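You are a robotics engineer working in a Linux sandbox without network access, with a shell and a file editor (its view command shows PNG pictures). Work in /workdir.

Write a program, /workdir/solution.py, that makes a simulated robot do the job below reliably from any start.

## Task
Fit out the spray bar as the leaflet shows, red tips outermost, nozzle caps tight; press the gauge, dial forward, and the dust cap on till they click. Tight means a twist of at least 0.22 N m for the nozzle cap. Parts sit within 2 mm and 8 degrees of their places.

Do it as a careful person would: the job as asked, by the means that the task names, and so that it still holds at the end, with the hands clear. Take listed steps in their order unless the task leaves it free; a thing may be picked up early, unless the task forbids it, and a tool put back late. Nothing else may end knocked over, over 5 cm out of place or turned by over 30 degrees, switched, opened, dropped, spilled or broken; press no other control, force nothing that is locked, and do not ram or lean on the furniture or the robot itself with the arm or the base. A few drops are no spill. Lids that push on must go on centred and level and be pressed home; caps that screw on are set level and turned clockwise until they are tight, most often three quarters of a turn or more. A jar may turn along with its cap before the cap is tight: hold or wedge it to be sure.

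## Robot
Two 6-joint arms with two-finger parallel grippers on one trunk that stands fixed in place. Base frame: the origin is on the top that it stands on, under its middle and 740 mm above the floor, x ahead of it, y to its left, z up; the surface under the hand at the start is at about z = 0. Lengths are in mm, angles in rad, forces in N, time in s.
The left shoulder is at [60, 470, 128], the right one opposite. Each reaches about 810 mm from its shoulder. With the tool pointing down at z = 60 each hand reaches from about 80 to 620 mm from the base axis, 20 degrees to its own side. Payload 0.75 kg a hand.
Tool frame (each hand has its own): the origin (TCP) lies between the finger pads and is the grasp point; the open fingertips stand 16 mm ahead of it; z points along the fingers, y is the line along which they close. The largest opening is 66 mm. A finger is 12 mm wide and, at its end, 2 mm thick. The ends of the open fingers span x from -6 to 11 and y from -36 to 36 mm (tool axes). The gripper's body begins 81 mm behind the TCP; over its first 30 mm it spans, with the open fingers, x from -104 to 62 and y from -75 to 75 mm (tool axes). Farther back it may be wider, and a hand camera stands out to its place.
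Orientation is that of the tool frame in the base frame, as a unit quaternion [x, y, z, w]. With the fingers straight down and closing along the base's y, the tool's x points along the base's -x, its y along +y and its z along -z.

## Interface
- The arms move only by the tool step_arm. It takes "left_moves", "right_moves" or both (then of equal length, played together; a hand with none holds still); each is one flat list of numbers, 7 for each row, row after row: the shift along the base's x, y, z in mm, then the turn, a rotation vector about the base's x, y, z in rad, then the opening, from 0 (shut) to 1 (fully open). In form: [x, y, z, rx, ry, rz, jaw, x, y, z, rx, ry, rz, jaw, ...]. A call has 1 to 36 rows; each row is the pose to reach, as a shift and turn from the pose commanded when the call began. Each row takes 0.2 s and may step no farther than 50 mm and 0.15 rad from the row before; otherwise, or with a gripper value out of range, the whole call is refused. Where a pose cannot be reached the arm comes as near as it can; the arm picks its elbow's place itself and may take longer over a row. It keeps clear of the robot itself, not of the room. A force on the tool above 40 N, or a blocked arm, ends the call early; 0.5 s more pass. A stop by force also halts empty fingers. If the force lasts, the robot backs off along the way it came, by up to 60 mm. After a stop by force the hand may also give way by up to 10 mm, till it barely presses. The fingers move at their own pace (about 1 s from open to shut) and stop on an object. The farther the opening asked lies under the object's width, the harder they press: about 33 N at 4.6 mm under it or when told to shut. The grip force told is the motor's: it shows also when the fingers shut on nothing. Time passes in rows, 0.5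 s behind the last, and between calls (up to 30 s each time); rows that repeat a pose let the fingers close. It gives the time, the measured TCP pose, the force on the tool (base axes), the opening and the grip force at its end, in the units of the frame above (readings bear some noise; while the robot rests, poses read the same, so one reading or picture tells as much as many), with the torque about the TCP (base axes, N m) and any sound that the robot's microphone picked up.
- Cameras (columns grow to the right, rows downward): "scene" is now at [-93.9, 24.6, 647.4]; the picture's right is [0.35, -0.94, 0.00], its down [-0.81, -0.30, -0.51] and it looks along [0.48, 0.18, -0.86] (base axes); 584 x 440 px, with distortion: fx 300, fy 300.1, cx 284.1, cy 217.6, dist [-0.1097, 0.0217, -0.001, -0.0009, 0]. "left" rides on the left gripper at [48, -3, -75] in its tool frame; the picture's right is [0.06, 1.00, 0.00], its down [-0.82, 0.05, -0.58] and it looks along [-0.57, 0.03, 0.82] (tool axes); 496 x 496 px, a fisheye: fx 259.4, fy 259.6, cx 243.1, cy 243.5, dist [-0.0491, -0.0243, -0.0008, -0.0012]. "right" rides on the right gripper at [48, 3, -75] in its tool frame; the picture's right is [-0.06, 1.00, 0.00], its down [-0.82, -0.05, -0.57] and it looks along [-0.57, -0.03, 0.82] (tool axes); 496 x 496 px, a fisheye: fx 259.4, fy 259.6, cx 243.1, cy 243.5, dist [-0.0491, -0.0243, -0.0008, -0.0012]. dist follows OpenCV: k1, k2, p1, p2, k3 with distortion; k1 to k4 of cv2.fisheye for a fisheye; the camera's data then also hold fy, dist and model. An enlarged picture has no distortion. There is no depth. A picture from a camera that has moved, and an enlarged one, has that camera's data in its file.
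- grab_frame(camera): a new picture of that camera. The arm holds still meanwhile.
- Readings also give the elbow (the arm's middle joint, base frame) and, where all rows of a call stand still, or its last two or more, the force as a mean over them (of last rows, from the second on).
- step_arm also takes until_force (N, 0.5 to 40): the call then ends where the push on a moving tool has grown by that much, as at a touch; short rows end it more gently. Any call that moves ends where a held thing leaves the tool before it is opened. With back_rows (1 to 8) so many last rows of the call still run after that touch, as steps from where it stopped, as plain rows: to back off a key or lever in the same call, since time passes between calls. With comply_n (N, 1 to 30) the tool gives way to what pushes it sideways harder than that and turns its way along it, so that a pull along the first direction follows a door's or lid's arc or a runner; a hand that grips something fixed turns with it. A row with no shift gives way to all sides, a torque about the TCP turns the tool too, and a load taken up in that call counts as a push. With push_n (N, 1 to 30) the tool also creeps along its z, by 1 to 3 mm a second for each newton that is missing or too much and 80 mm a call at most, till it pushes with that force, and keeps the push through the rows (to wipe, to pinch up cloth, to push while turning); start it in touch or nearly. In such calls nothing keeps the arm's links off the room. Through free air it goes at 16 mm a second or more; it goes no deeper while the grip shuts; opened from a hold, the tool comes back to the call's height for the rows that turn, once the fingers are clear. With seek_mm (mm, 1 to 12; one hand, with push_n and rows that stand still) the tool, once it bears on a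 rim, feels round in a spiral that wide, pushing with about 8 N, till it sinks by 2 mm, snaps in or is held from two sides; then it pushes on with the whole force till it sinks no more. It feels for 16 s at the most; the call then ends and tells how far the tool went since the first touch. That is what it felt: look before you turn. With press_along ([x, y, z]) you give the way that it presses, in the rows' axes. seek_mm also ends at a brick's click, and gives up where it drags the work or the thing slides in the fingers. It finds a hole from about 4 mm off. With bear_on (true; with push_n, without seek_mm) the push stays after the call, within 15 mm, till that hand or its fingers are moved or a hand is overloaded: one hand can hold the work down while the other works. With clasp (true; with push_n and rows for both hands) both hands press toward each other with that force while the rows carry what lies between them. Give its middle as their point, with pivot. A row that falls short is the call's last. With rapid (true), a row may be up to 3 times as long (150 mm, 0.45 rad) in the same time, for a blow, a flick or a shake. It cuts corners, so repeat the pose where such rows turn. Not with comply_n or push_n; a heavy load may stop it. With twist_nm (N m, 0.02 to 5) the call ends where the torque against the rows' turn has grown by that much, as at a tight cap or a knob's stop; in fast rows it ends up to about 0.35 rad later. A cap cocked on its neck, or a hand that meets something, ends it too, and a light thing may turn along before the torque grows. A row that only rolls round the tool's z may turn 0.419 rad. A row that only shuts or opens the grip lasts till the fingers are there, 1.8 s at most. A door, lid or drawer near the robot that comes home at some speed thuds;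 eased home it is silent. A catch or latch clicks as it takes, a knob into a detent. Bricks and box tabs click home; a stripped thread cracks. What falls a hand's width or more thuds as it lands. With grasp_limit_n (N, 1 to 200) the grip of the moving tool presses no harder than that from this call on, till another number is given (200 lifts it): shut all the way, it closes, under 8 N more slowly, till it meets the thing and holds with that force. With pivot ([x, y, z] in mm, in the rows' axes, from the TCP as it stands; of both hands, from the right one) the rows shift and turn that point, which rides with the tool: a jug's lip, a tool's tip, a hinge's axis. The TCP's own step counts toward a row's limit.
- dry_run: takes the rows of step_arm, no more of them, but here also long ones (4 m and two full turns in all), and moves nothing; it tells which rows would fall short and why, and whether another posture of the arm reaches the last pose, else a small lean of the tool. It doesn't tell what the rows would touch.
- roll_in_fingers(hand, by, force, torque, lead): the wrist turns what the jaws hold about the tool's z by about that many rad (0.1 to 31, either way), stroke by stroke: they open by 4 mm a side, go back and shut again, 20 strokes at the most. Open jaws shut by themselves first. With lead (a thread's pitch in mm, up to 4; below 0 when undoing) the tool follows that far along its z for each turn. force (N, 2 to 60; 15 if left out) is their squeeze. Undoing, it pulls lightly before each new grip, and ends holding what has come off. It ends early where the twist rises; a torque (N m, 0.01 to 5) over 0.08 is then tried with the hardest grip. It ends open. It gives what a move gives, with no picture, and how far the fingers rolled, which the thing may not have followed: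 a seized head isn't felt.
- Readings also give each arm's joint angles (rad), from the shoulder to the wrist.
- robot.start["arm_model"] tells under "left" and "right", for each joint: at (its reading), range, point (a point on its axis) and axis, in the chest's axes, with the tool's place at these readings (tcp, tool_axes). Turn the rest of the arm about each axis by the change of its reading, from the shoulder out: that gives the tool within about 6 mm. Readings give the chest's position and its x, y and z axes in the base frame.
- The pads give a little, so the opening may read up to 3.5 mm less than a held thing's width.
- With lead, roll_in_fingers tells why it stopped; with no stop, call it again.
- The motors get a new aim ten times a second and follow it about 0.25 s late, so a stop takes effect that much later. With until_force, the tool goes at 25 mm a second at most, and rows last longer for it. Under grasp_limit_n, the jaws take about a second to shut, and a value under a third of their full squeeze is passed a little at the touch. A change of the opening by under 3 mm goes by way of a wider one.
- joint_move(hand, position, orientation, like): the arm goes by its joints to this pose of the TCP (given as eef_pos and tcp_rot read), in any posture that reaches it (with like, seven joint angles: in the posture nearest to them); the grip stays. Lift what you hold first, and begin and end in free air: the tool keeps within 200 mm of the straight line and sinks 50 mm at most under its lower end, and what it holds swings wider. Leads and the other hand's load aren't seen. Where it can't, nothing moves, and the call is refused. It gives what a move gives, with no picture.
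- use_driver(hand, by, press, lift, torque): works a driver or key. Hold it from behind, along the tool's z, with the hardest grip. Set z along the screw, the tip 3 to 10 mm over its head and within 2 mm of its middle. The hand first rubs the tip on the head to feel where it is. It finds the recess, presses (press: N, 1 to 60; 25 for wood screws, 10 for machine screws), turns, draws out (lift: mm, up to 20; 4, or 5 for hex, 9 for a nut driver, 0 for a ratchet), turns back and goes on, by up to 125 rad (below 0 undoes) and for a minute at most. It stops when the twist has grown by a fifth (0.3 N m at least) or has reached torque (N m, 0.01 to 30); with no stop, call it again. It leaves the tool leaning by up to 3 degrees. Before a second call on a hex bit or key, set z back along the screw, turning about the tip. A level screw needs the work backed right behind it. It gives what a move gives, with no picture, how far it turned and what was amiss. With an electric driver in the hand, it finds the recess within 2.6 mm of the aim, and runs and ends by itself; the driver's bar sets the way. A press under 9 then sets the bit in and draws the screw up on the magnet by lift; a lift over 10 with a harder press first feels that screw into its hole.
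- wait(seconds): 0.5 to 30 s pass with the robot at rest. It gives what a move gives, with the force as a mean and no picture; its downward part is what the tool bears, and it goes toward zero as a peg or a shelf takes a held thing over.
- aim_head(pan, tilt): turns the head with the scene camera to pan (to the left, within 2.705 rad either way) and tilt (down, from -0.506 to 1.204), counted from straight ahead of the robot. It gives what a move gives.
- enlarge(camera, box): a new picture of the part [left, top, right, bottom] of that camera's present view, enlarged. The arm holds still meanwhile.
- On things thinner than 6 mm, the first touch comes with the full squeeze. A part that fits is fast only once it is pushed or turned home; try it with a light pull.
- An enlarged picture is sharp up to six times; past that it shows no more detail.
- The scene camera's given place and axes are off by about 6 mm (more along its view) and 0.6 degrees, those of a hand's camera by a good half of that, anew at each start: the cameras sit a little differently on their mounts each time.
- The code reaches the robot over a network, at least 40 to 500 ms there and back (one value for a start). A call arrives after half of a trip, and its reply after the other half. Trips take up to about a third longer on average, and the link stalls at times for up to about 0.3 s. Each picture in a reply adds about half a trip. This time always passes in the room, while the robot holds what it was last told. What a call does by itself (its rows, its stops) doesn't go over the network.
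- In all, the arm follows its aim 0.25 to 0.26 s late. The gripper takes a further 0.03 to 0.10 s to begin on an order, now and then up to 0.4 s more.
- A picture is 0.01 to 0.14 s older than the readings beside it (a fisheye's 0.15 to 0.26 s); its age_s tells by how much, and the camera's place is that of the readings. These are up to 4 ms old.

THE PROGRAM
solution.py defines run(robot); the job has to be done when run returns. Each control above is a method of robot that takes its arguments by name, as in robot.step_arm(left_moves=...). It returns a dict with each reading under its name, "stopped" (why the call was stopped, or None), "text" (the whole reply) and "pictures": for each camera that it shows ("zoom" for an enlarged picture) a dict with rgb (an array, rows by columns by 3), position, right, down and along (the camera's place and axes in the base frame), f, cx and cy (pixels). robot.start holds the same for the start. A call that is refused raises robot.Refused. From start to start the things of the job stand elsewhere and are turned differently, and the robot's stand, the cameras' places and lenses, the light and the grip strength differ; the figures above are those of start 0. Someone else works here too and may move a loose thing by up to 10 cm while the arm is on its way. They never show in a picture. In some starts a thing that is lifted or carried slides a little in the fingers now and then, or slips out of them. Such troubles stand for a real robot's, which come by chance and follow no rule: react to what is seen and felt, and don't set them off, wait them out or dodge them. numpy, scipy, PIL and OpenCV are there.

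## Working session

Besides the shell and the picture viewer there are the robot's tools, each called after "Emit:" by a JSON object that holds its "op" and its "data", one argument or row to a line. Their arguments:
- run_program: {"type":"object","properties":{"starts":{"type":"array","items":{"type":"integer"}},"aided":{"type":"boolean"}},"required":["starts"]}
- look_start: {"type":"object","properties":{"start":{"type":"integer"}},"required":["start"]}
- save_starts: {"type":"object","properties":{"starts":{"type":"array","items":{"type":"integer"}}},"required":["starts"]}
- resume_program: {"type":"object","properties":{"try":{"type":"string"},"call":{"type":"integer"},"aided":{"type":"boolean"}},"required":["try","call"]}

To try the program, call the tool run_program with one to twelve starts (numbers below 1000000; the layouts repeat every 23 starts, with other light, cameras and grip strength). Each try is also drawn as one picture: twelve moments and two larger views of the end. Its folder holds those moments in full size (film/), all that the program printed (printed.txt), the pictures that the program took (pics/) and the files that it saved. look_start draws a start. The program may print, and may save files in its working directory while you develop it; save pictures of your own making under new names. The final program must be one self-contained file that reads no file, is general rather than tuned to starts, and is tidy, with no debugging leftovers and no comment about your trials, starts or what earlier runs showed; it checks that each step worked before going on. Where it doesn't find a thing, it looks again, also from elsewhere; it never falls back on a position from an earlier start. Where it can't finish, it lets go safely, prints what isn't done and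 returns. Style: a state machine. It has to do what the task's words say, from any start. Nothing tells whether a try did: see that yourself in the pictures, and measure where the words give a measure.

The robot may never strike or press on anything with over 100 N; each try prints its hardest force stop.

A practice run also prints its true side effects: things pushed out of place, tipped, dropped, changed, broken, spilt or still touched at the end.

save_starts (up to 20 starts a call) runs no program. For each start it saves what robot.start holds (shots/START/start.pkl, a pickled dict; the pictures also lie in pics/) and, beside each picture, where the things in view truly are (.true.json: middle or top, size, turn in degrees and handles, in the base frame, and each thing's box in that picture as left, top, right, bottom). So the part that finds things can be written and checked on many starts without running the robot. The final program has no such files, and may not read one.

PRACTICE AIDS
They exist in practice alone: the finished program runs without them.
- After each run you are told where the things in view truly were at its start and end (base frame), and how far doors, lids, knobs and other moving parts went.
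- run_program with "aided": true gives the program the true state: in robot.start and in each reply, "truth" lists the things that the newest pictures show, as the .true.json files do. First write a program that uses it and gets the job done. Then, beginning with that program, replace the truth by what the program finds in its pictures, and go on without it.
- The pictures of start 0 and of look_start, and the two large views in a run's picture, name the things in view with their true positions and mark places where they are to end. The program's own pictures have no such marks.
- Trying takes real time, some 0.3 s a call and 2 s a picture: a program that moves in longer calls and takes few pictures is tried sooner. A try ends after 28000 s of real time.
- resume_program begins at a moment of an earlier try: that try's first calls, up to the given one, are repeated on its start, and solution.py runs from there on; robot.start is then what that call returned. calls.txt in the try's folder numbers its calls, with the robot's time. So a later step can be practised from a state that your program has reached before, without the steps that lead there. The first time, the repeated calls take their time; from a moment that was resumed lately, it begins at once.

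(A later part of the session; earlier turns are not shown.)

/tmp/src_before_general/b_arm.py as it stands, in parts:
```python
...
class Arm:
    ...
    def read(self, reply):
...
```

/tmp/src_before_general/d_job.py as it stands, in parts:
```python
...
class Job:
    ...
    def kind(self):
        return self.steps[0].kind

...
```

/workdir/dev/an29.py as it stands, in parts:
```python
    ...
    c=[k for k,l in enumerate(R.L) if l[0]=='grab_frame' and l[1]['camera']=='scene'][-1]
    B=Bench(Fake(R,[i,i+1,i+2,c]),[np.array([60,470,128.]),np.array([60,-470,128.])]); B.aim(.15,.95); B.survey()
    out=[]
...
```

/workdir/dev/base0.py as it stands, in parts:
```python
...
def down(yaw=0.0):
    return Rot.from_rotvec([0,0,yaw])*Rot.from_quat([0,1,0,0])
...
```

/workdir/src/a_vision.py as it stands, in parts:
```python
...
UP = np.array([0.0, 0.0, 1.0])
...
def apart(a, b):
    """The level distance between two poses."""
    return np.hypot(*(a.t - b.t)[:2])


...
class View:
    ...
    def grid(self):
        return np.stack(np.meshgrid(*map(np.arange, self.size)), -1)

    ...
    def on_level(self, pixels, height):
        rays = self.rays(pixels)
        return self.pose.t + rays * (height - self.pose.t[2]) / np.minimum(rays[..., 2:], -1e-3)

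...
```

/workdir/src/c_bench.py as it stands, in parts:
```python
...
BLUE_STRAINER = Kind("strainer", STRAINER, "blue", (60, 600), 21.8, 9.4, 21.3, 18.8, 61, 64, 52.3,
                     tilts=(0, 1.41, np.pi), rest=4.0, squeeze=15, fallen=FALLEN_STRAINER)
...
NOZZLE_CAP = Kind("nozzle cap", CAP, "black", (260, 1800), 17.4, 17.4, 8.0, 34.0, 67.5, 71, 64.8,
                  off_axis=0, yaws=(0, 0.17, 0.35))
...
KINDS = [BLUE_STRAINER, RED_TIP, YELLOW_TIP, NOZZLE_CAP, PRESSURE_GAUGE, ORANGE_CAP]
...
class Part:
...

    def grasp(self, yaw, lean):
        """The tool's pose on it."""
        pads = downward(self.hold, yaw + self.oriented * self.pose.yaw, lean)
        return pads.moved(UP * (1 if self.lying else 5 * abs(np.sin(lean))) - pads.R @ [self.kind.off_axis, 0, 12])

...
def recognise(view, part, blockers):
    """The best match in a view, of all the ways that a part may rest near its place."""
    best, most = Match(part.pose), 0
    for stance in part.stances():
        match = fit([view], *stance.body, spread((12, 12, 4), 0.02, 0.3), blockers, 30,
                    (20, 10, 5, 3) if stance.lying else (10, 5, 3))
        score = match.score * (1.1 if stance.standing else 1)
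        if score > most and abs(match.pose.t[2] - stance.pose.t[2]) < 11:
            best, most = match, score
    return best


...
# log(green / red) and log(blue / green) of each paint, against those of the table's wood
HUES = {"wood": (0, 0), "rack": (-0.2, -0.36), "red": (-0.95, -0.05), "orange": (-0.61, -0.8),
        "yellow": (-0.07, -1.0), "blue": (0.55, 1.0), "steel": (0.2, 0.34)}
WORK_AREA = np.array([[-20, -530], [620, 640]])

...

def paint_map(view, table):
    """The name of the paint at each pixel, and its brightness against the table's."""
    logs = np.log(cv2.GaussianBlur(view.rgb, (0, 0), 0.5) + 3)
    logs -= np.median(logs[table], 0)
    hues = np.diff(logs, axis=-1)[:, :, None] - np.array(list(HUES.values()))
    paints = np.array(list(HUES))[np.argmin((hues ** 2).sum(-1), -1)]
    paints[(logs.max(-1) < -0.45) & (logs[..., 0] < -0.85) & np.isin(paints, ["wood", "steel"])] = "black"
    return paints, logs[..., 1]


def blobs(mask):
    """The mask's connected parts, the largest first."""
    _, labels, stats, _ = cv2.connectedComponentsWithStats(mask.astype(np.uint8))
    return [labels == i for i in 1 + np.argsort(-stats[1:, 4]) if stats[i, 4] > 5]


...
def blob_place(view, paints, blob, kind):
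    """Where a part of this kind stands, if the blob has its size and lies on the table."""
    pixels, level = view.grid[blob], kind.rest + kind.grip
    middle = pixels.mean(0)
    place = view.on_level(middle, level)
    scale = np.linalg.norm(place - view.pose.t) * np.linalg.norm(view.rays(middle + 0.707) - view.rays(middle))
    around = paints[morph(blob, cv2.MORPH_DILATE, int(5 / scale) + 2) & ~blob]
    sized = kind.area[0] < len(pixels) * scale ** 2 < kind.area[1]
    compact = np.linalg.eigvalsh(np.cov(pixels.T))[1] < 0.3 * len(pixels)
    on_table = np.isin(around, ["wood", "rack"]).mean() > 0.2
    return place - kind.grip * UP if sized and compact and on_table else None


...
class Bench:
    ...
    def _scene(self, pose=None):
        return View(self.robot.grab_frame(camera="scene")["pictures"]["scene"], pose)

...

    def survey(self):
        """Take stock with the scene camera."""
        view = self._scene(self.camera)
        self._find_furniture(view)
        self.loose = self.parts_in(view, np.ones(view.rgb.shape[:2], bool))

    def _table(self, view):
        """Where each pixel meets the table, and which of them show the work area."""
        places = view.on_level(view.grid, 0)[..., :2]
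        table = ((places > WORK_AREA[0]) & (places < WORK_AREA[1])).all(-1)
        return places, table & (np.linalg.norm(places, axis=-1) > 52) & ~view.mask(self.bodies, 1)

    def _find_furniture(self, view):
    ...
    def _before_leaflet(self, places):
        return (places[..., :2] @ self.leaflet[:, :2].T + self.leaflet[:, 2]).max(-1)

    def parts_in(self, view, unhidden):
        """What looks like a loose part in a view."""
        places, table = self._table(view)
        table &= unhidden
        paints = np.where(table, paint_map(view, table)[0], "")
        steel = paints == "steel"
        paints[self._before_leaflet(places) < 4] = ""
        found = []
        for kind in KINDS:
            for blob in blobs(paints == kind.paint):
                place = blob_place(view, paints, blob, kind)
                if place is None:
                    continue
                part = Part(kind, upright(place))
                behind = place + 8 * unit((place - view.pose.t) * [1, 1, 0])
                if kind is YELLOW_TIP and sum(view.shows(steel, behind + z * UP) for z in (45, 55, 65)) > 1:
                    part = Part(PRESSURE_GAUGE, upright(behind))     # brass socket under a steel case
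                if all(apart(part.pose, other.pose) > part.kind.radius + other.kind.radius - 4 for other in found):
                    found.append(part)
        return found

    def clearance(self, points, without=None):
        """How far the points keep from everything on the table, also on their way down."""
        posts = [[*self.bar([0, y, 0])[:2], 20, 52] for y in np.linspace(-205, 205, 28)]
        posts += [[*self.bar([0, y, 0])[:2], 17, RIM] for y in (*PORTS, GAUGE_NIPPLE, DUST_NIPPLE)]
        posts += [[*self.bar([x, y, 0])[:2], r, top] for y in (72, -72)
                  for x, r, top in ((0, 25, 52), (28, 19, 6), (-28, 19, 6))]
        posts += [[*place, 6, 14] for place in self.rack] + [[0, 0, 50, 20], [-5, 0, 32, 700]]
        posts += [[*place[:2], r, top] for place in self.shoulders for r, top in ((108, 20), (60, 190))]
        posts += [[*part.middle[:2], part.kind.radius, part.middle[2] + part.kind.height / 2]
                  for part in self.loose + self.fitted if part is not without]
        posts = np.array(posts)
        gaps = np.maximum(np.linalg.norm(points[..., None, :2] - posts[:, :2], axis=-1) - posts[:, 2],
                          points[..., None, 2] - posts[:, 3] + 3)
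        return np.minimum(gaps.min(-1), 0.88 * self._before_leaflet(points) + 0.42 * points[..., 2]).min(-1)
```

View /tmp/m.png

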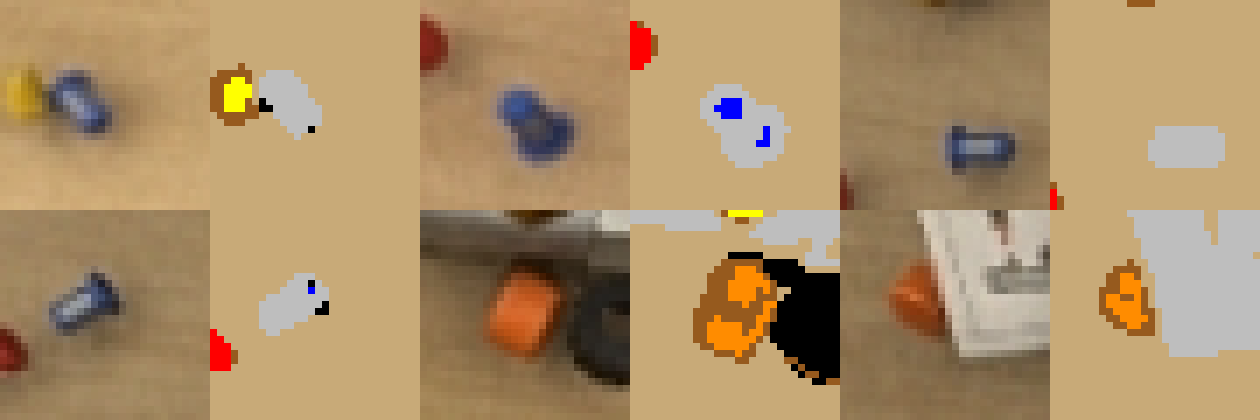

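```bash
cd /workdir && python3 - <<'E'
p='src/c_bench.py'; s=open(p).read()
s=s.replace('"orange": (-0.61, -0.8),','"orange": (-0.57, -0.62),').replace('"blue": (0.55, 1.0)','"blue": (0.42, 0.68)')
s=s.replace('WORK_AREA = np.array([[-20, -530], [620, 640]])','WORK_AREA = np.array([[-100, -550], [620, 740]])')
s=s.replace('''def paint_map(view, table):''','''def paint_map(view, table, dark=-0.85):''').replace('''paints[(logs.max(-1) < -0.45) & (logs[..., 0] < -0.85) &''','''paints[(logs.max(-1) < dark + 0.4) & (logs[..., 0] < dark) &''')
s=s.replace('''    pixels, level = view.grid[blob], kind.rest + kind.grip
    middle = pixels.mean(0)
    place = view.on_level(middle, level)''','''    pixels = view.grid[blob]
    middle = pixels.mean(0)
    place = view.on_level(middle, min(kind.rest + kind.grip, 35))''')
s=s.replace('''    return place - kind.grip * UP if sized''','''    return np.r_[place[:2], kind.rest] if sized''')
s=s.replace('''np.linalg.eigvalsh(np.cov(pixels.T))[1] < 0.3 * len(pixels)''','''np.linalg.eigvalsh(np.cov(pixels.T))[1] < 0.4 * len(pixels)''')
s=s.replace('''    def parts_in(self, view, unhidden):''','''    def parts_in(self, view, unhidden, dark=-0.85):''').replace('paint_map(view, table)[0], "")','paint_map(view, table, dark)[0], "")')
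s=s.replace('''                if all(apart(part.pose, other.pose) > part.kind.radius + other.kind.radius - 4 for other in found):
                    found.append(part)
''','''                if not any(other.kind is part.kind and part.overlaps(other) for other in found):
                    found.append(part)
''')
s=s.replace('''    def grasp(self, yaw, lean):
        """The tool's pose on it."""''','''    def overlaps(self, other):
        return np.hypot(*(self.middle - other.middle)[:2]) < self.kind.radius + other.kind.radius - 5

    def grasp(self, yaw, lean):
        """The tool's pose on it."""''')
s=s.replace('''                  for part in self.loose + self.fitted if part is not without]''','''                  for part in self.loose + self.fitted if not part.overlaps(without)]''')
s=s.replace('def clearance(self, points, without=None):','def clearance(self, points, without):')
s=s.replace('''"""How far the points keep from everything on the table, also on their way down."""''','''"""How far the points keep from all on the table but one part, also on their way down."""''')
s=s.replace('''blockers, 30,
''','''blockers, 24 + 0.6 * part.kind.radius,
''')
open(p,'w').write(s)
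E
cd dev; python3 an29.py; cat an19.py | head -30; python3 an19.py 2>&1 | cut -c1-200 | tail -22
```

```text
1 18 ['strainer[370.0, 536.0] t81 d362', 'nozzle cap t180 d13', 'gauge t91 d24', 'dust cap t90 d17']
2 15 ['strainer t180 d12', 'red tip t105 d11', 'nozzle cap t180 d4', 'gauge t91 d23', 'dust cap[-86.0, 118.0] t90 d999']
4 14 ['strainer[290.0, 535.0] t81 d374', 'red tip t105 d21', 'yellow tip[262.0, 757.0] t0 d196', 'yellow tip t0 d20', 'nozzle cap t180 d15', 'gauge[397.0, 597.0] t91 d29', 'dust cap t180 d14']
6 15 ['strainer[152.0, 628.0] t81 d310', 'red tip t105 d5', 'yellow tip t105 d10']
7 16 ['strainer t180 d7', 'red tip t104 d4', 'gauge t91 d12', 'dust cap t90 d9']
9 12 ['strainer[306.0, 565.0] t81 d342', 'red tip t105 d3', 'gauge[456.0, 477.0] t141 d999', 'dust cap t90 d14']
from util import *
from an17 import truth
NAME={'strainer':'blue str','red tip':'red','yellow tip':'yellow','nozzle cap':'nozzle','gauge':'pressure','dust cap':'orange'}
def compare(parts,T,tag,near=None):
    T=[t for t in T if t['name'] not in('leaflet','strainer rack')]; used=set();errs=[];msg=''
    for p in parts:
        c=[(np.linalg.norm(p.middle[:2]-t['centre'][:2]),i) for i,t in enumerate(T) if t['name'].startswith(NAME[p.kind.name])]
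        if not c or min(c)[0]>45 or min(c)[1] in used: msg+=' FALSE %s %s'%(p.kind.name,p.middle.round())
        else: used.add(min(c)[1]); errs.append(p.middle[:2]-T[min(c)[1]]['centre'][:2])
    for i,t in enumerate(T):
        if i not in used and (near is None or near(t)): msg+=' MISS %s %s'%(t['name'],t['centre'])
    e=np.array(errs).reshape(-1,2)
    print(tag,len(used),'max dev %.0f'%(np.linalg.norm(e-np.median(e,0),axis=1).max() if len(e) else 0),msg)
class Fake:
    def __init__(s,pic): s.pic=pic
    def aim_head(s,**k): pass
    def grab_frame(s,**k): return {'pictures':{'scene':s.pic}}
    def enlarge(s,**k): return {'pictures':{'zoom':s.pic}}
SH=[np.array([60,470,128.]),np.array([60,-470,128.])]
if __name__=='__main__':
  for s in [*range(18),19]:
    st=pickle.load(open(f'../shots/{s}/start.pkl','rb')); b=Bench(Fake(st['pictures']['scene']),SH); t=time.time(); ok=b.survey(0,0)
    T=truth(s); l=[x for x in T if x['name']=='leaflet'][0]; Lf=upright([*l['centre'][:2],0],np.radians(l['yaw']+90))
    compare(b.loose,T,'%d %s leaf %s rack %d %.1fs'%(s,ok,b._before_leaflet(Lf([[-96.5,y,0] for y in(-150,0,150)])).round(),len(b.rack),time.time()-t))
  for d in sorted(glob.glob('../runs/010*')):
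    L=pickle.load(open(d+'/log.pkl','rb')); r=[r for n,k,r in L if n=='grab_frame'][0]
    b=Bench(Fake(r['pictures']['scene']),SH); b.survey(0,0);T=r['truth']
    l=[x for x in T if x['name']=='leaflet'][0]; Lf=upright([*l['centre'][:2],0],np.radians(l['yaw']+90))
    compare(b.loose,T,d[8:]+' leaf %s'%b._before_leaflet(Lf([[-96.5,y,0] for y in(-150,0,150)])).round())
Traceback (most recent call last):
  File "/workdir/dev/an19.py", line 22, in <module>
    st=pickle.load(open(f'../shots/{s}/start.pkl','rb')); b=Bench(Fake(st['pictures']['scene']),SH); t=time.time(); ok=b.survey(0,0)
                                                                                                                       ~~~~~~~~^^^^^
TypeError: Bench.survey() takes 1 positional argument but 3 were given
```

```bash
cd /workdir && python3 - <<'E'
p='src/c_bench.py'; s=open(p).read()
s=s.replace('"blue": (0.42, 0.68)','"blue": (0.52, 0.9)')
s=s.replace('''def paint_map(view, table, dark=-0.85):''','''def paint_map(view, table):''').replace('''paints[(logs.max(-1) < dark + 0.4) & (logs[..., 0] < dark) &''','''paints[(logs.max(-1) < -0.45) & (logs[..., 0] < -0.85) &''')
old=s[s.index('    def survey(self):'):s.index('    def _table(self, view):')]
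s=s.replace(old,'''    def survey(self):
        """Take stock with the scene camera; return its view."""
        view = self._scene(self.camera)
        self._find_furniture(view)
        self.loose = self.parts_in(view)
        return view

''')
old=s[s.index('    def parts_in(self'):s.index('        found = []\n        for kind in KINDS')]
s=s.replace(old,'''    def parts_in(self, view, unhidden=True, sought=None):
        """What looks like a loose part in a view.  For a sought part, a paler hue will do."""
        places, table = self._table(view)
        table &= unhidden
        paints = np.where(table, paint_map(view, table)[0], "")
        steel = paints == "steel"
        if sought in (BLUE_STRAINER, NOZZLE_CAP):
            paints[steel | (paints == "black")] = sought.paint
        paints[self._before_leaflet(places) < 4] = ""
''')
s=s.replace('''        for kind in KINDS:
            for blob in blobs(paints == kind.paint):''','''        for kind in KINDS:
            for blob in blobs(paints == kind.paint):''')
open(p,'w').write(s)
E
cd dev; sed -i 's/ok=b.survey(0,0)/ok=b.aim(0,0); b.survey()/; s/b.survey(0,0);T/b.aim(0,0);b.survey();T/' an19.py; sed -i "s/B.aim(.15,.95); B.survey()/B.aim(.15,.95); V=B.survey(); n0=len(B.loose); extra=[p for k in (BLUE_STRAINER,NOZZLE_CAP) for p in B.parts_in(V,sought=k) if p.kind is k and not any(q.kind is k and q.overlaps(p) for q in B.loose)]; print([(p.kind.name[0],p.middle[:2].round().tolist()) for p in extra]); B.loose+=extra/" an29.py;  python3 an29.py;  python3 an19.py 2>&1 | sed -E 's/leaf \[[^]]*\]//' | cut -c1-200 | tail -23
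```

```text
[('s', [336.0, -59.0]), ('s', [363.0, 540.0]), ('s', [554.0, 188.0]), ('s', [475.0, 578.0]), ('n', [403.0, 358.0]), ('n', [375.0, 554.0])]
1 24 ['strainer t81 d8', 'nozzle cap t180 d13', 'gauge t91 d24', 'dust cap t90 d17']
[('s', [254.0, 544.0]), ('s', [505.0, 149.0]), ('s', [354.0, 178.0]), ('n', [381.0, 511.0]), ('n', [264.0, 559.0]), ('n', [521.0, 153.0])]
2 19 ['strainer t180 d22', 'red tip t105 d11', 'nozzle cap t180 d4', 'gauge t91 d23', 'dust cap[-86.0, 118.0] t90 d999']
[('s', [272.0, 513.0]), ('n', [410.0, 593.0]), ('n', [520.0, 696.0]), ('n', [282.0, 526.0])]
4 18 ['strainer[290.0, 535.0] t81 d29', 'red tip t105 d21', 'yellow tip[262.0, 757.0] t0 d196', 'yellow tip t0 d20', 'nozzle cap t180 d15', 'gauge[397.0, 597.0] t91 d29', 'dust cap t180 d14']
[('s', [357.0, -10.0]), ('s', [145.0, 612.0]), ('s', [400.0, 196.0]), ('s', [361.0, 594.0]), ('n', [305.0, 439.0]), ('n', [151.0, 629.0]), ('n', [413.0, 201.0])]
6 22 ['strainer t81 d17', 'red tip t105 d5', 'yellow tip t105 d10']
[('s', [513.0, 204.0]), ('n', [208.0, 304.0])]
7 18 ['strainer t180 d6', 'red tip t104 d4', 'gauge t91 d12', 'dust cap t90 d9']
[('s', [546.0, 699.0]), ('s', [295.0, 555.0]), ('s', [545.0, 168.0]), ('n', [306.0, 570.0])]
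9 16 ['strainer t81 d15', 'red tip t105 d3', 'gauge[456.0, 477.0] t141 d999', 'dust cap t90 d14']
2 True  rack 115 1.3s 14 max dev 5 
3 True  rack 132 1.6s 14 max dev 8 
4 True  rack 108 1.2s 14 max dev 5  FALSE gauge [-72.  -1.  38.]
5 True  rack 109 1.4s 14 max dev 8 
6 True  rack 107 1.3s 14 max dev 11  FALSE gauge [-77. -11.  38.] FALSE gauge [51. -3. 38.]
7 True  rack 111 1.4s 14 max dev 6  FALSE nozzle cap [-72. -16.   9.] FALSE gauge [-75.  14.  38.]
8 True  rack 108 1.0s 14 max dev 5 
9 True  rack 115 1.0s 14 max dev 5  FALSE gauge [  -7. -377.   38.]
10 True  rack 109 1.2s 14 max dev 6  FALSE gauge [-77.   8.  38.] FALSE gauge [526. 153.  38.]
11 True  rack 119 1.2s 14 max dev 5  FALSE nozzle cap [602. 653.   9.] FALSE gauge [-74.   0.  38.] FALSE gauge [52.  3. 38.]
12 True  rack 118 1.2s 14 max dev 13  FALSE gauge [-74.  12.  38.] FALSE gauge [51.  2. 38.]
13 True  rack 111 1.1s 14 max dev 9 
14 True  rack 112 1.4s 14 max dev 6  FALSE gauge [557. 669.  38.]
15 True  rack 106 1.0s 14 max dev 5  FALSE nozzle cap [ 597. -143.    9.] FALSE nozzle cap [599. -17.   9.] FALSE gauge [-78. -18.  38.] FALSE gauge [563. 645.  38.]
16 True  rack 111 1.1s 14 max dev 6  FALSE gauge [-67. -28.  38.]
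17 True  rack 109 0.9s 14 max dev 6  FALSE gauge [-75. -24.  38.]
19 True  rack 117 1.0s 14 max dev 6  FALSE gauge [-73.  -6.  38.]
010_start0  14 max dev 6 
010_start11  14 max dev 5  FALSE gauge [-74.  15.  38.] FALSE gauge [52. -0. 38.]
010_start15  14 max dev 6 
010_start19  14 max dev 6  FALSE gauge [-77.  11.  38.]
010_start3  14 max dev 8 
010_start8  14 max dev 4  FALSE gauge [-68.  10.  38.]
```

```bash
cd /workdir && wc -l src/*.py && cat src/a_vision.py
```

```text
  448 src/a_vision.py
  235 src/b_arm.py
  265 src/c_bench.py
  357 src/d_job.py
 1305 total
"""Fit out the spray bar: strainers and tips, nozzle caps, gauge and dust cap.

Things are located by fitting their outlines in enlarged pictures.  Every grasp and every
insertion is aimed by measuring the part and its place in one picture of the hand's camera.
Lengths are in mm and angles in rad; z = 0 is the table.
"""
from dataclasses import dataclass, field
from functools import cached_property
from itertools import combinations

import cv2
import numpy as np
from scipy.spatial import ConvexHull, cKDTree
from scipy.spatial.transform import Rotation

UP = np.array([0.0, 0.0, 1.0])
EYE = np.eye(3)


# ---------------------------------------------------------------- geometry

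def unit(v):
    return v / np.linalg.norm(v, axis=-1, keepdims=True)


def turn(rotvec):
    return Rotation.from_rotvec(rotvec).as_matrix()


def rotvec(matrix):
    return Rotation.from_matrix(matrix).as_rotvec()


def cross_matrix(v):
    return np.cross(EYE, v)


def lever(arm):
    """What a shift and turn at one point come to at a point `arm` away from it."""
    return np.block([[EYE, -cross_matrix(arm)], [0 * EYE, EYE]])


def between(a, b):
    """The shortest turn that takes direction a to direction b."""
    axis = np.cross(a, b)
    sine = np.linalg.norm(axis)
    return axis * np.arctan2(sine, a @ b) / (sine + 1e-12)


def wrap(angle, period=2 * np.pi):
    return (angle + period / 2) % period - period / 2


class Pose:
    """A frame: its axes R and its origin t."""

    def __init__(self, R=EYE, t=(0, 0, 0)):
        self.R, self.t = np.array(R, float), np.array(t, float)

    def __matmul__(self, other):
        return Pose(self.R @ other.R, self(other.t))

    def __call__(self, points):
        return np.asarray(points, float) @ self.R.T + self.t

    @property
    def inv(self):
        return Pose(self.R.T, -self.t @ self.R)

    @property
    def yaw(self):
        return np.arctan2(-self.R[0, 1], self.R[1, 1])

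    @property
    def lean(self):
        return np.arccos(np.clip(self.R[2, 2], -1, 1))

    def moved(self, shift=(0, 0, 0), by=(0, 0, 0)):
        return Pose(turn(by) @ self.R, self.t + shift)

    def raised(self, height):
        return self.moved(UP * height)

    def to(self, other):
        """Shift and turn that lead from this pose to the other."""
        return np.r_[other.t - self.t, rotvec(other.R @ self.R.T)]


def apart(a, b):
    """The level distance between two poses."""
    return np.hypot(*(a.t - b.t)[:2])


def upright(place, yaw=0.0):
    return Pose(turn(UP * yaw), place)


def downward(place, yaw=0.0, lean=0.0):
    """The tool pointing down.  At yaw 0 its camera is on the robot's side; it leans toward that side."""
    return Pose(turn(UP * yaw) @ turn([0, np.pi - lean, 0]), place)


# ---------------------------------------------------------------- shapes

class Solid:
    """A convex body of one paint, or, with `facing`, a flat patch on one."""

    def __init__(self, corners, paint, traced=True, facing=None):
        self.corners, self.paint = np.asarray(corners, float), paint
        self.traced, self.facing = traced, facing
        self.middle = self.corners.mean(0)
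        self.size = np.linalg.norm(self.corners - self.middle, axis=1).max()

    @cached_property
    def planes(self):
        return np.unique(ConvexHull(self.corners).equations.round(5), axis=0)


def lathe(profile, at=(0, 0, 0), sides=48, axis=2, phase=0.0):
    """Corners of a turned body, from its (radius, height) pairs."""
    angles = np.arange(sides) * 2 * np.pi / sides + phase
    swell = 1 + (np.pi / sides) ** 2 / 3 if sides > 12 else 1
    points = [[swell * r * np.cos(a), swell * r * np.sin(a), z] for r, z in profile for a in angles]
    return np.roll(points, axis - 2, axis=1) + at


def block(x, y, z, bevel=0.0):
    """Corners of a box, from its spans."""
    return [np.array([x[i], y[j], z[k]]) + bevel * (1 - 2 * np.array([i, j, k])) * (1 - EYE[face])
            for face in range(3 if bevel else 1) for i in (0, 1) for j in (0, 1) for k in (0, 1)]


PORTS = (108.0, 36.0, -36.0, -108.0)   # along the bar's y, from the gauge's end
GAUGE_NIPPLE, DUST_NIPPLE = 176.0, -176.0
RIM, NIPPLE_TOP = 77.0, 73.5


def bar_shape():
    solids = []
    for y in PORTS:
        solids += [Solid(lathe([(12.42, 57.5), (12.42, 75.2), (11.3, RIM)], (0, y, 0)), "brass"),
                   Solid(lathe([(16.5, 43.4), (16.5, 57.5)], (0, y, 0), 6), "brass")]
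    for y, hexagon, stem, nose, bore in ((GAUGE_NIPPLE, 11.95, 5.0, 3.4, 2.22),
                                         (DUST_NIPPLE, 16.4, 9.5, 7.9, 6.7)):
        solids += [Solid(lathe([(stem, 58.3), (stem, 70.9), (nose, NIPPLE_TOP)], (0, y, 0)), "brass"),
                   Solid(lathe([(hexagon, 44.4), (hexagon, 58.3)], (0, y, 0), 6), "brass"),
                   Solid(lathe([(bore, NIPPLE_TOP)], (0, y, 0)), "grey", facing=UP)]
    for side in (1, -1):
        y = 72 * side
        solids += [Solid(block((-21.7, 21.7), (y - 9.7, y + 9.7), (1.2, 51.4), 2.0), "green"),
                   Solid(block((-42.6, 42.6), (y - 14.5, y + 14.5), (2.7, 3.2)), "grey"),
                   Solid(lathe([(21, 198 * side), (21, 219.3 * side)], (0, 0, 31.5), 6, 1, np.pi / 2), "grey")]
    for y in np.arange(-198, 198, 66):
        solids.append(Solid(lathe([(16.65, y), (16.65, y + 66)], (0, 0, 31.5), axis=1), "grey"))
    return solids


def finger_shape(opening):
    tip = np.array([[-1.9, -0.1, 16], [8.1, -0.1, 16], [-1.9, 1.6, 16], [8.1, 1.6, 16]])
    root = np.array([[-12.5, 2.9, -14], [13.3, 2.9, -14], [-12.5, 10, -14], [13.3, 16.6, -14]])
    solids = []
    for side in (1, -1):
        for ends, traced in (((tip, root), True), ((root + 0.2 * UP, 2 * root - tip), False)):
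            corners = (np.vstack(ends) + [0, opening / 2, 0]) * [1, side, 1]
            solids.append(Solid(corners, "black", traced))
    return solids


def tip_shape(paint):
    return [Solid(lathe([(9.42, 0), (9.42, 4.4)]), paint),
            Solid(lathe([(6.47, 4.4), (6.47, 14.8), (4.34, 18.45)]), paint),
            Solid(lathe([(2.37, 18.45)]), "grey", facing=UP)]


BAR = bar_shape()
STRAINER = [Solid(lathe([(9.4, 19.7), (9.4, 21.8)]), "blue"),
            Solid(lathe([(4.28, 21.8)]), "hole", facing=UP),
            Solid(lathe([(6.35, 0), (6.35, 19.7)]), "mesh", traced=False)]
FALLEN_STRAINER = STRAINER[:2] + [Solid(lathe([(4.7, 0), (6.35, 2.2), (6.35, 19.7)]), "blue")]
CAP = [Solid(np.r_[lathe([(17.37, 0), (17.37, 15.9)], sides=12), lathe([(15.9, 17.4)])], "black"),
       Solid(lathe([(7.4, 17.4)]), "hole", facing=UP),
       Solid(lathe([(13.4, 0)]), "black", facing=-UP)]
DUST_CAP = [Solid(lathe([(13.9, 0), (13.9, 16.85), (13.0, 17.7)]), "orange"),
            Solid(lathe([(10.3, 0)]), "black", facing=-UP)]
GAUGE = [Solid(lathe([(25, -11.2), (25, 12)], (0, 0, 50), axis=0), "steel", traced=False),
         Solid(lathe([(22.45, -11.3)], (0, 0, 50), axis=0), "white", facing=-EYE[0]),
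         Solid(lathe([(24, 12.1)], (0, 0, 50), axis=0), "grey", facing=EYE[0]),
         Solid(lathe([(12.27, 0), (12.27, 17.4)]), "brass")]


# ---------------------------------------------------------------- pictures

class View:
    """A picture with its camera's lens and pose."""

    def __init__(self, picture, pose=None):
        self.rgb = np.asarray(picture["rgb"], np.float32)
        self.pose = pose or given_pose(picture)
        self.f = np.array([picture["f"], picture.get("fy", picture["f"])], float)
        self.centre = np.array([picture["cx"], picture["cy"]], float)
        self.lens, self.k = picture.get("model"), np.array(picture.get("dist", ()), float)
        self.size = np.array(self.rgb.shape[1::-1])

    @cached_property
    def grid(self):
        return np.stack(np.meshgrid(*map(np.arange, self.size)), -1)

    def _pixels(self, local):
        x, y, z = np.moveaxis(local, -1, 0)
        k = self.k
        if self.lens == "fisheye":
            r = np.hypot(x, y) + 1e-12
            angle = np.arctan2(r, z)
            scale = angle * np.polyval([*k[::-1], 1], np.minimum(angle, 1.3) ** 2) / r
            u, v = x * scale, y * scale
        else:
            u, v = x / np.maximum(z, 1e-3), y / np.maximum(z, 1e-3)
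            if self.lens == "radial":
                r2 = u * u + v * v
                scale = np.polyval([k[4], k[1], k[0], 1], r2)
                u, v = (u * scale + 2 * k[2] * u * v + k[3] * (r2 + 2 * u * u),
                        v * scale + 2 * k[3] * u * v + k[2] * (r2 + 2 * v * v))
        return np.stack([u, v], -1) * self.f + self.centre

    def project(self, points):
        return self._pixels(self.pose.inv(points))

    def sees(self, points, margin=4):
        local = self.pose.inv(points)
        pixels = self._pixels(local)
        inside = ((pixels > margin) & (pixels < self.size - 1 - margin)).all(-1)
        return inside & (unit(local)[..., 2] > 0.5)

    def shows(self, mask, point):
        """Whether a point appears within the mask."""
        return bool(self.sees(point) and mask[tuple(self.project(point).round().astype(int)[::-1])])

    def rays(self, pixels):
        flat = (np.asarray(pixels, float) - self.centre) / self.f
        if self.lens == "fisheye":
            r = np.linalg.norm(flat, axis=-1, keepdims=True) + 1e-12
            angle = r
            for _ in range(12):
                angle = r / np.polyval([*self.k[::-1], 1], np.minimum(angle, 1.3) ** 2)
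            local = np.concatenate([flat * np.sin(angle) / r, np.cos(angle)], -1)
        else:
            local = np.concatenate([flat, np.ones_like(flat[..., :1])], -1)
            for _ in range(12 if self.lens else 0):
                local[..., :2] += (pixels - self._pixels(local)) / self.f
        return unit(local) @ self.pose.R.T

    def on_level(self, pixels, height):
        rays = self.rays(pixels)
        return self.pose.t + rays * (height - self.pose.t[2]) / np.minimum(rays[..., 2:], -1e-3)

    def box(self, point, span):
        """The part of the picture to enlarge, to see `span` mm to each side of a point."""
        half = span * self.f[0] / np.linalg.norm(point - self.pose.t)
        half = np.clip(half * self.size / self.size[0], self.size / 12, self.size / 2 - 1)
        middle = np.clip(self.project(point), half, self.size - 1 - half)
        return np.r_[middle - half, middle + half].round().astype(int).tolist()

    def mask(self, bodies, grow=0):
        """The pixels that the bodies cover."""
        mask = np.zeros(self.rgb.shape[:2], np.uint8)
        for solids, pose in bodies:
            for solid in solids:
                corners = pose(solid.corners)
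                if self.sees(corners, -40).any():
                    pixels = np.clip(self.project(corners), -3000, 3000).round().astype(np.int32)
                    cv2.fillConvexPoly(mask, cv2.convexHull(pixels), 1)
        return cv2.dilate(mask, np.ones((2 * grow + 1,) * 2, np.uint8)) > 0


def given_pose(picture):
    axes = np.column_stack([picture["right"], picture["down"], picture["along"]])
    return Pose(Rotation.from_matrix(axes).as_matrix(), picture["position"])


def likeness(rgb, paint):
    """A measure that falls by about 1 across the outline of a thing of this paint."""
    r, g, b = np.moveaxis(rgb, -1, 0)
    total = r + g + b + 20
    if paint == "black":
        return -np.log(total) / 0.8
    if paint == "white":
        return np.log(3 * rgb.min(-1) + 20) / 0.6
    if paint == "red":
        return np.minimum(np.minimum(5 * (r - 2 * g + b), 8 * (r - g)) / total, 1.05)
    weights = {"brass": (4, 1.67, -5.67), "yellow": (2.86, 2.86, -5.72), "orange": (4.44, -2.22, -2.22),
               "blue": (-2.5, 0, 2.5), "green": (-4, 4, 0), "grey": (-5.5, 0, 5.5), "hole": (8.3, 0, -8.3)}
    return rgb @ np.array(weights[paint], np.float32) / total


# ---------------------------------------------------------------- fitting outlines

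def contour(solid, eye, spacing):
    """Points and tangents, `spacing` rad apart, on a solid's outline as seen from the eye."""
    sight = solid.corners - eye
    ahead = unit(solid.middle - eye)
    depth = sight @ ahead
    if depth.min() < 1 or (solid.facing is not None and ahead @ solid.facing > -0.15):
        return np.zeros((0, 3)), np.zeros((0, 3))
    across = unit(np.cross(ahead, [0.6, 0.64, 0.48]))
    flat = np.c_[sight @ across, sight @ np.cross(ahead, across)] / depth[:, None]
    hull = cv2.convexHull(1000 * flat.astype(np.float32), returnPoints=False)[:, 0]
    starts, ends = solid.corners[hull], solid.corners[np.roll(hull, -1)]
    arc = np.r_[0, np.cumsum(np.linalg.norm(unit(ends - eye) - unit(starts - eye), axis=1))]
    at = np.arange(spacing / 2, arc[-1], spacing)
    edge = np.searchsorted(arc, at) - 1
    share = ((at - arc[edge]) / np.diff(arc)[edge])[:, None]
    return starts[edge] * (1 - share) + ends[edge] * share, unit(ends[edge] - starts[edge])


def pierce(solid, eye, rays, grow):
    """How far along each ray it enters the solid; infinite where it misses."""
    gaps = solid.planes[:, :3] @ eye + solid.planes[:, 3] - grow
    rates = rays @ solid.planes[:, :3].T + 1e-12
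    entry = np.where(rates < 0, -gaps / rates, 0).max(1)
    return np.where(entry < np.where(rates > 0, -gaps / rates, 1e9).min(1), entry, np.inf)


def outline(view, solids, pose, blockers=(), step=4.0):
    """The visible outline: its points in the body's frame, pixels, outward normals and solids."""
    eye = pose.inv(view.pose.t)
    pieces = [(i, *contour(s, eye, step / view.f[0])) for i, s in enumerate(solids) if s.traced]
    owner = np.concatenate([np.full(len(p), i) for i, p, _ in pieces])
    points, tangents = (np.concatenate([piece[k] for piece in pieces]) for k in (1, 2))
    paints = np.array([s.paint if s.facing is None else "" for s in solids])[owner]
    shown = view.sees(pose(points))
    for body, (others, place) in enumerate([(solids, pose), *blockers]):
        eye = place.inv(view.pose.t)
        sight = (place.inv @ pose)(points) - eye
        distance, rays = np.linalg.norm(sight, axis=1), unit(sight)
        for i, other in enumerate(others):
            near = shown & (np.linalg.norm(np.cross(rays, other.middle - eye), axis=1) < other.size + 1)
            if not body:
                near &= owner != i
            if other.facing is None and near.any():
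                hidden = pierce(other, eye, rays[near], 0.3 if body else -0.1) < distance[near] - 0.3
                merged = np.isfinite(pierce(other, eye, rays[near], 0.3)) & (paints[near] == other.paint)
                shown[near] = ~(hidden | merged)
    points, tangents = points[shown], tangents[shown]
    pixels = view.project(pose(points))
    along = unit(view.project(pose(points + 0.1 * tangents)) - pixels)
    return points, pixels, np.c_[along[:, 1], -along[:, 0]], owner[shown]


def sample(image, pixels):
    pixels = pixels.astype(np.float32)
    return cv2.remap(image, pixels[..., 0], pixels[..., 1], cv2.INTER_LINEAR,
                     borderMode=cv2.BORDER_REPLICATE)


def find_edges(view, pixels, normals, paints, reach):
    """For each outline pixel: how far along its normal the paint ends, and how clearly."""
    width = 2 * (max(1, round(reach / 5)) + 1)
    offsets = np.arange(-reach - 4 - width / 2, reach + 4.1 + width / 2, 0.5)
    lines = pixels[:, None] + offsets[:, None] * normals[:, None]
    sideways = (normals[:, ::-1] * [-1, 1])[:, None]
    colours = sum(sample(view.rgb, lines + side * sideways) for side in (-1, 0, 1)) / 3
    like = np.zeros(colours.shape[:2])
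    for paint in set(paints):
        like[paints == paint] = likeness(colours[paints == paint], paint)
    dial = paints == "white"      # ends at its bezel, however dark it is beyond
    like[dial] = np.maximum(like[dial], like[dial].max(1, keepdims=True) - 0.7)
    sums = np.c_[np.zeros(len(like)), np.cumsum(like, 1)]
    at = np.flatnonzero(np.abs(offsets) <= reach)
    fall = (sums[:, at] - sums[:, at - width] - sums[:, at + width + 1] + sums[:, at + 1]) / width
    best = np.argmax(np.minimum(fall, 3) * (1 - 0.5 * (offsets[at] / reach) ** 2), 1)
    rows, around = np.arange(len(like)), np.arange(-6, 7)
    window = colours[rows[:, None], at[best][:, None] + np.arange(-7, 8)]
    contrast = window[:, -5:-1].mean(1) - window[:, 1:5].mean(1)
    profile = np.einsum("nkc,nc->nk", window, contrast)
    slope = np.maximum(profile[:, 2:] - profile[:, :-2], 0) * np.exp(-0.5 * (around / 7) ** 2)
    slope = np.maximum(slope - 0.35 * slope.max(1, keepdims=True), 0)
    return offsets[at[best]] + 0.5 * (slope @ around) / (slope.sum(1) + 1e-6), fall[rows, best]


def rough_shift(view, solids, pose, blockers, radius):
    """The shift across the line of sight, of `radius` mm at most, that best matches the picture."""
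    points, pixels, normals, owner = outline(view, solids, pose, blockers, 6.0)
    if len(points) < 8:
        return np.zeros(3)
    middle = pose(points).mean(0)
    distance = np.linalg.norm(middle - view.pose.t)
    cell = max(radius * view.f[0] / distance / 14, 0.7)
    grid = cell * np.stack(np.meshgrid(np.arange(-14, 15), np.arange(-14, 15)), -1).reshape(-1, 2)
    paints = np.array([s.paint for s in solids])[owner]
    score = np.zeros(len(grid))
    for paint in set(paints):
        image = cv2.GaussianBlur(likeness(view.rgb, paint), (0, 0), 0.6 * cell)
        spots = pixels[paints == paint][:, None] + grid
        out = (1 + cell) * normals[paints == paint][:, None]
        score += np.clip(sample(image, spots - out) - sample(image, spots + out), -0.3, 0.8).sum(0)
    shift = grid[np.argmax(score * (1 - 0.15 * (grid ** 2).sum(1) / (14 * cell) ** 2))]
    return view.pose.t + distance * view.rays(view.project(middle) + shift) - middle


@dataclass
class Match:
    pose: Pose
    share: float = 0.0          # of the visible outline, the part that was found in its place
    count: int = 0
    information: np.ndarray = field(default_factory=lambda: np.zeros((6, 6)))

    @property
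    def score(self):
        return self.share * self.count


def spread(shift, lean, yaw=None):
    """A covariance of shift and turn, from standard deviations."""
    return np.diag(np.r_[np.ones(3) * shift, lean, lean, lean if yaw is None else yaw] ** 2)


def fit(views, solids, guess, prior, blockers=(), radius=0.0, reaches=(10, 5, 3)):
    """The pose at which the body's outline lies on the edges in the views."""
    pose = guess.moved(rough_shift(views[0], solids, guess, blockers, radius)) if radius else guess
    stiffness, paints = np.linalg.inv(prior), np.array([s.paint for s in solids])
    for reach in reaches:
        found = []
        for view in views:
            points, pixels, normals, owner = outline(view, solids, pose, blockers)
            if len(points):
                offsets, fall = find_edges(view, pixels, normals, paints[owner], reach)
                found.append((view, points, pixels + offsets[:, None] * normals, normals, fall))
        if not found:
            return Match(guess)
        trust = np.clip((np.concatenate([f[4] for f in found]) - 0.15) / 0.25, 0, 1)
        for round_ in range(6):
            slopes, misses = [], []
            for view, points, edges, normals, _ in found:
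                places = pose(points)
                pixels = view.project(places)
                slope = np.stack([((view.project(places + 0.01 * axis) - pixels) * normals).sum(1)
                                  for axis in EYE], 1) / 0.01
                slopes.append(np.c_[slope, np.cross(places - pose.t, slope)])
                misses.append(((edges - pixels) * normals).sum(1))
            slopes, misses = np.concatenate(slopes), np.concatenate(misses)
            scale = max(1.0, reach * 0.6 ** (round_ + 0.5))
            weights = trust / (1 + (misses / scale) ** 2) ** 2 / (2 * scale)
            information = slopes.T @ (slopes * weights[:, None])
            step = np.linalg.solve(information + stiffness,
                                   slopes.T @ (weights * misses) - stiffness @ guess.to(pose))
            pose = pose.moved(step[:3], step[3:])
    good = (trust > 0.3) & (np.abs(misses) < 1.8)
    return Match(pose, good.mean(), int(good.sum()), information)
```

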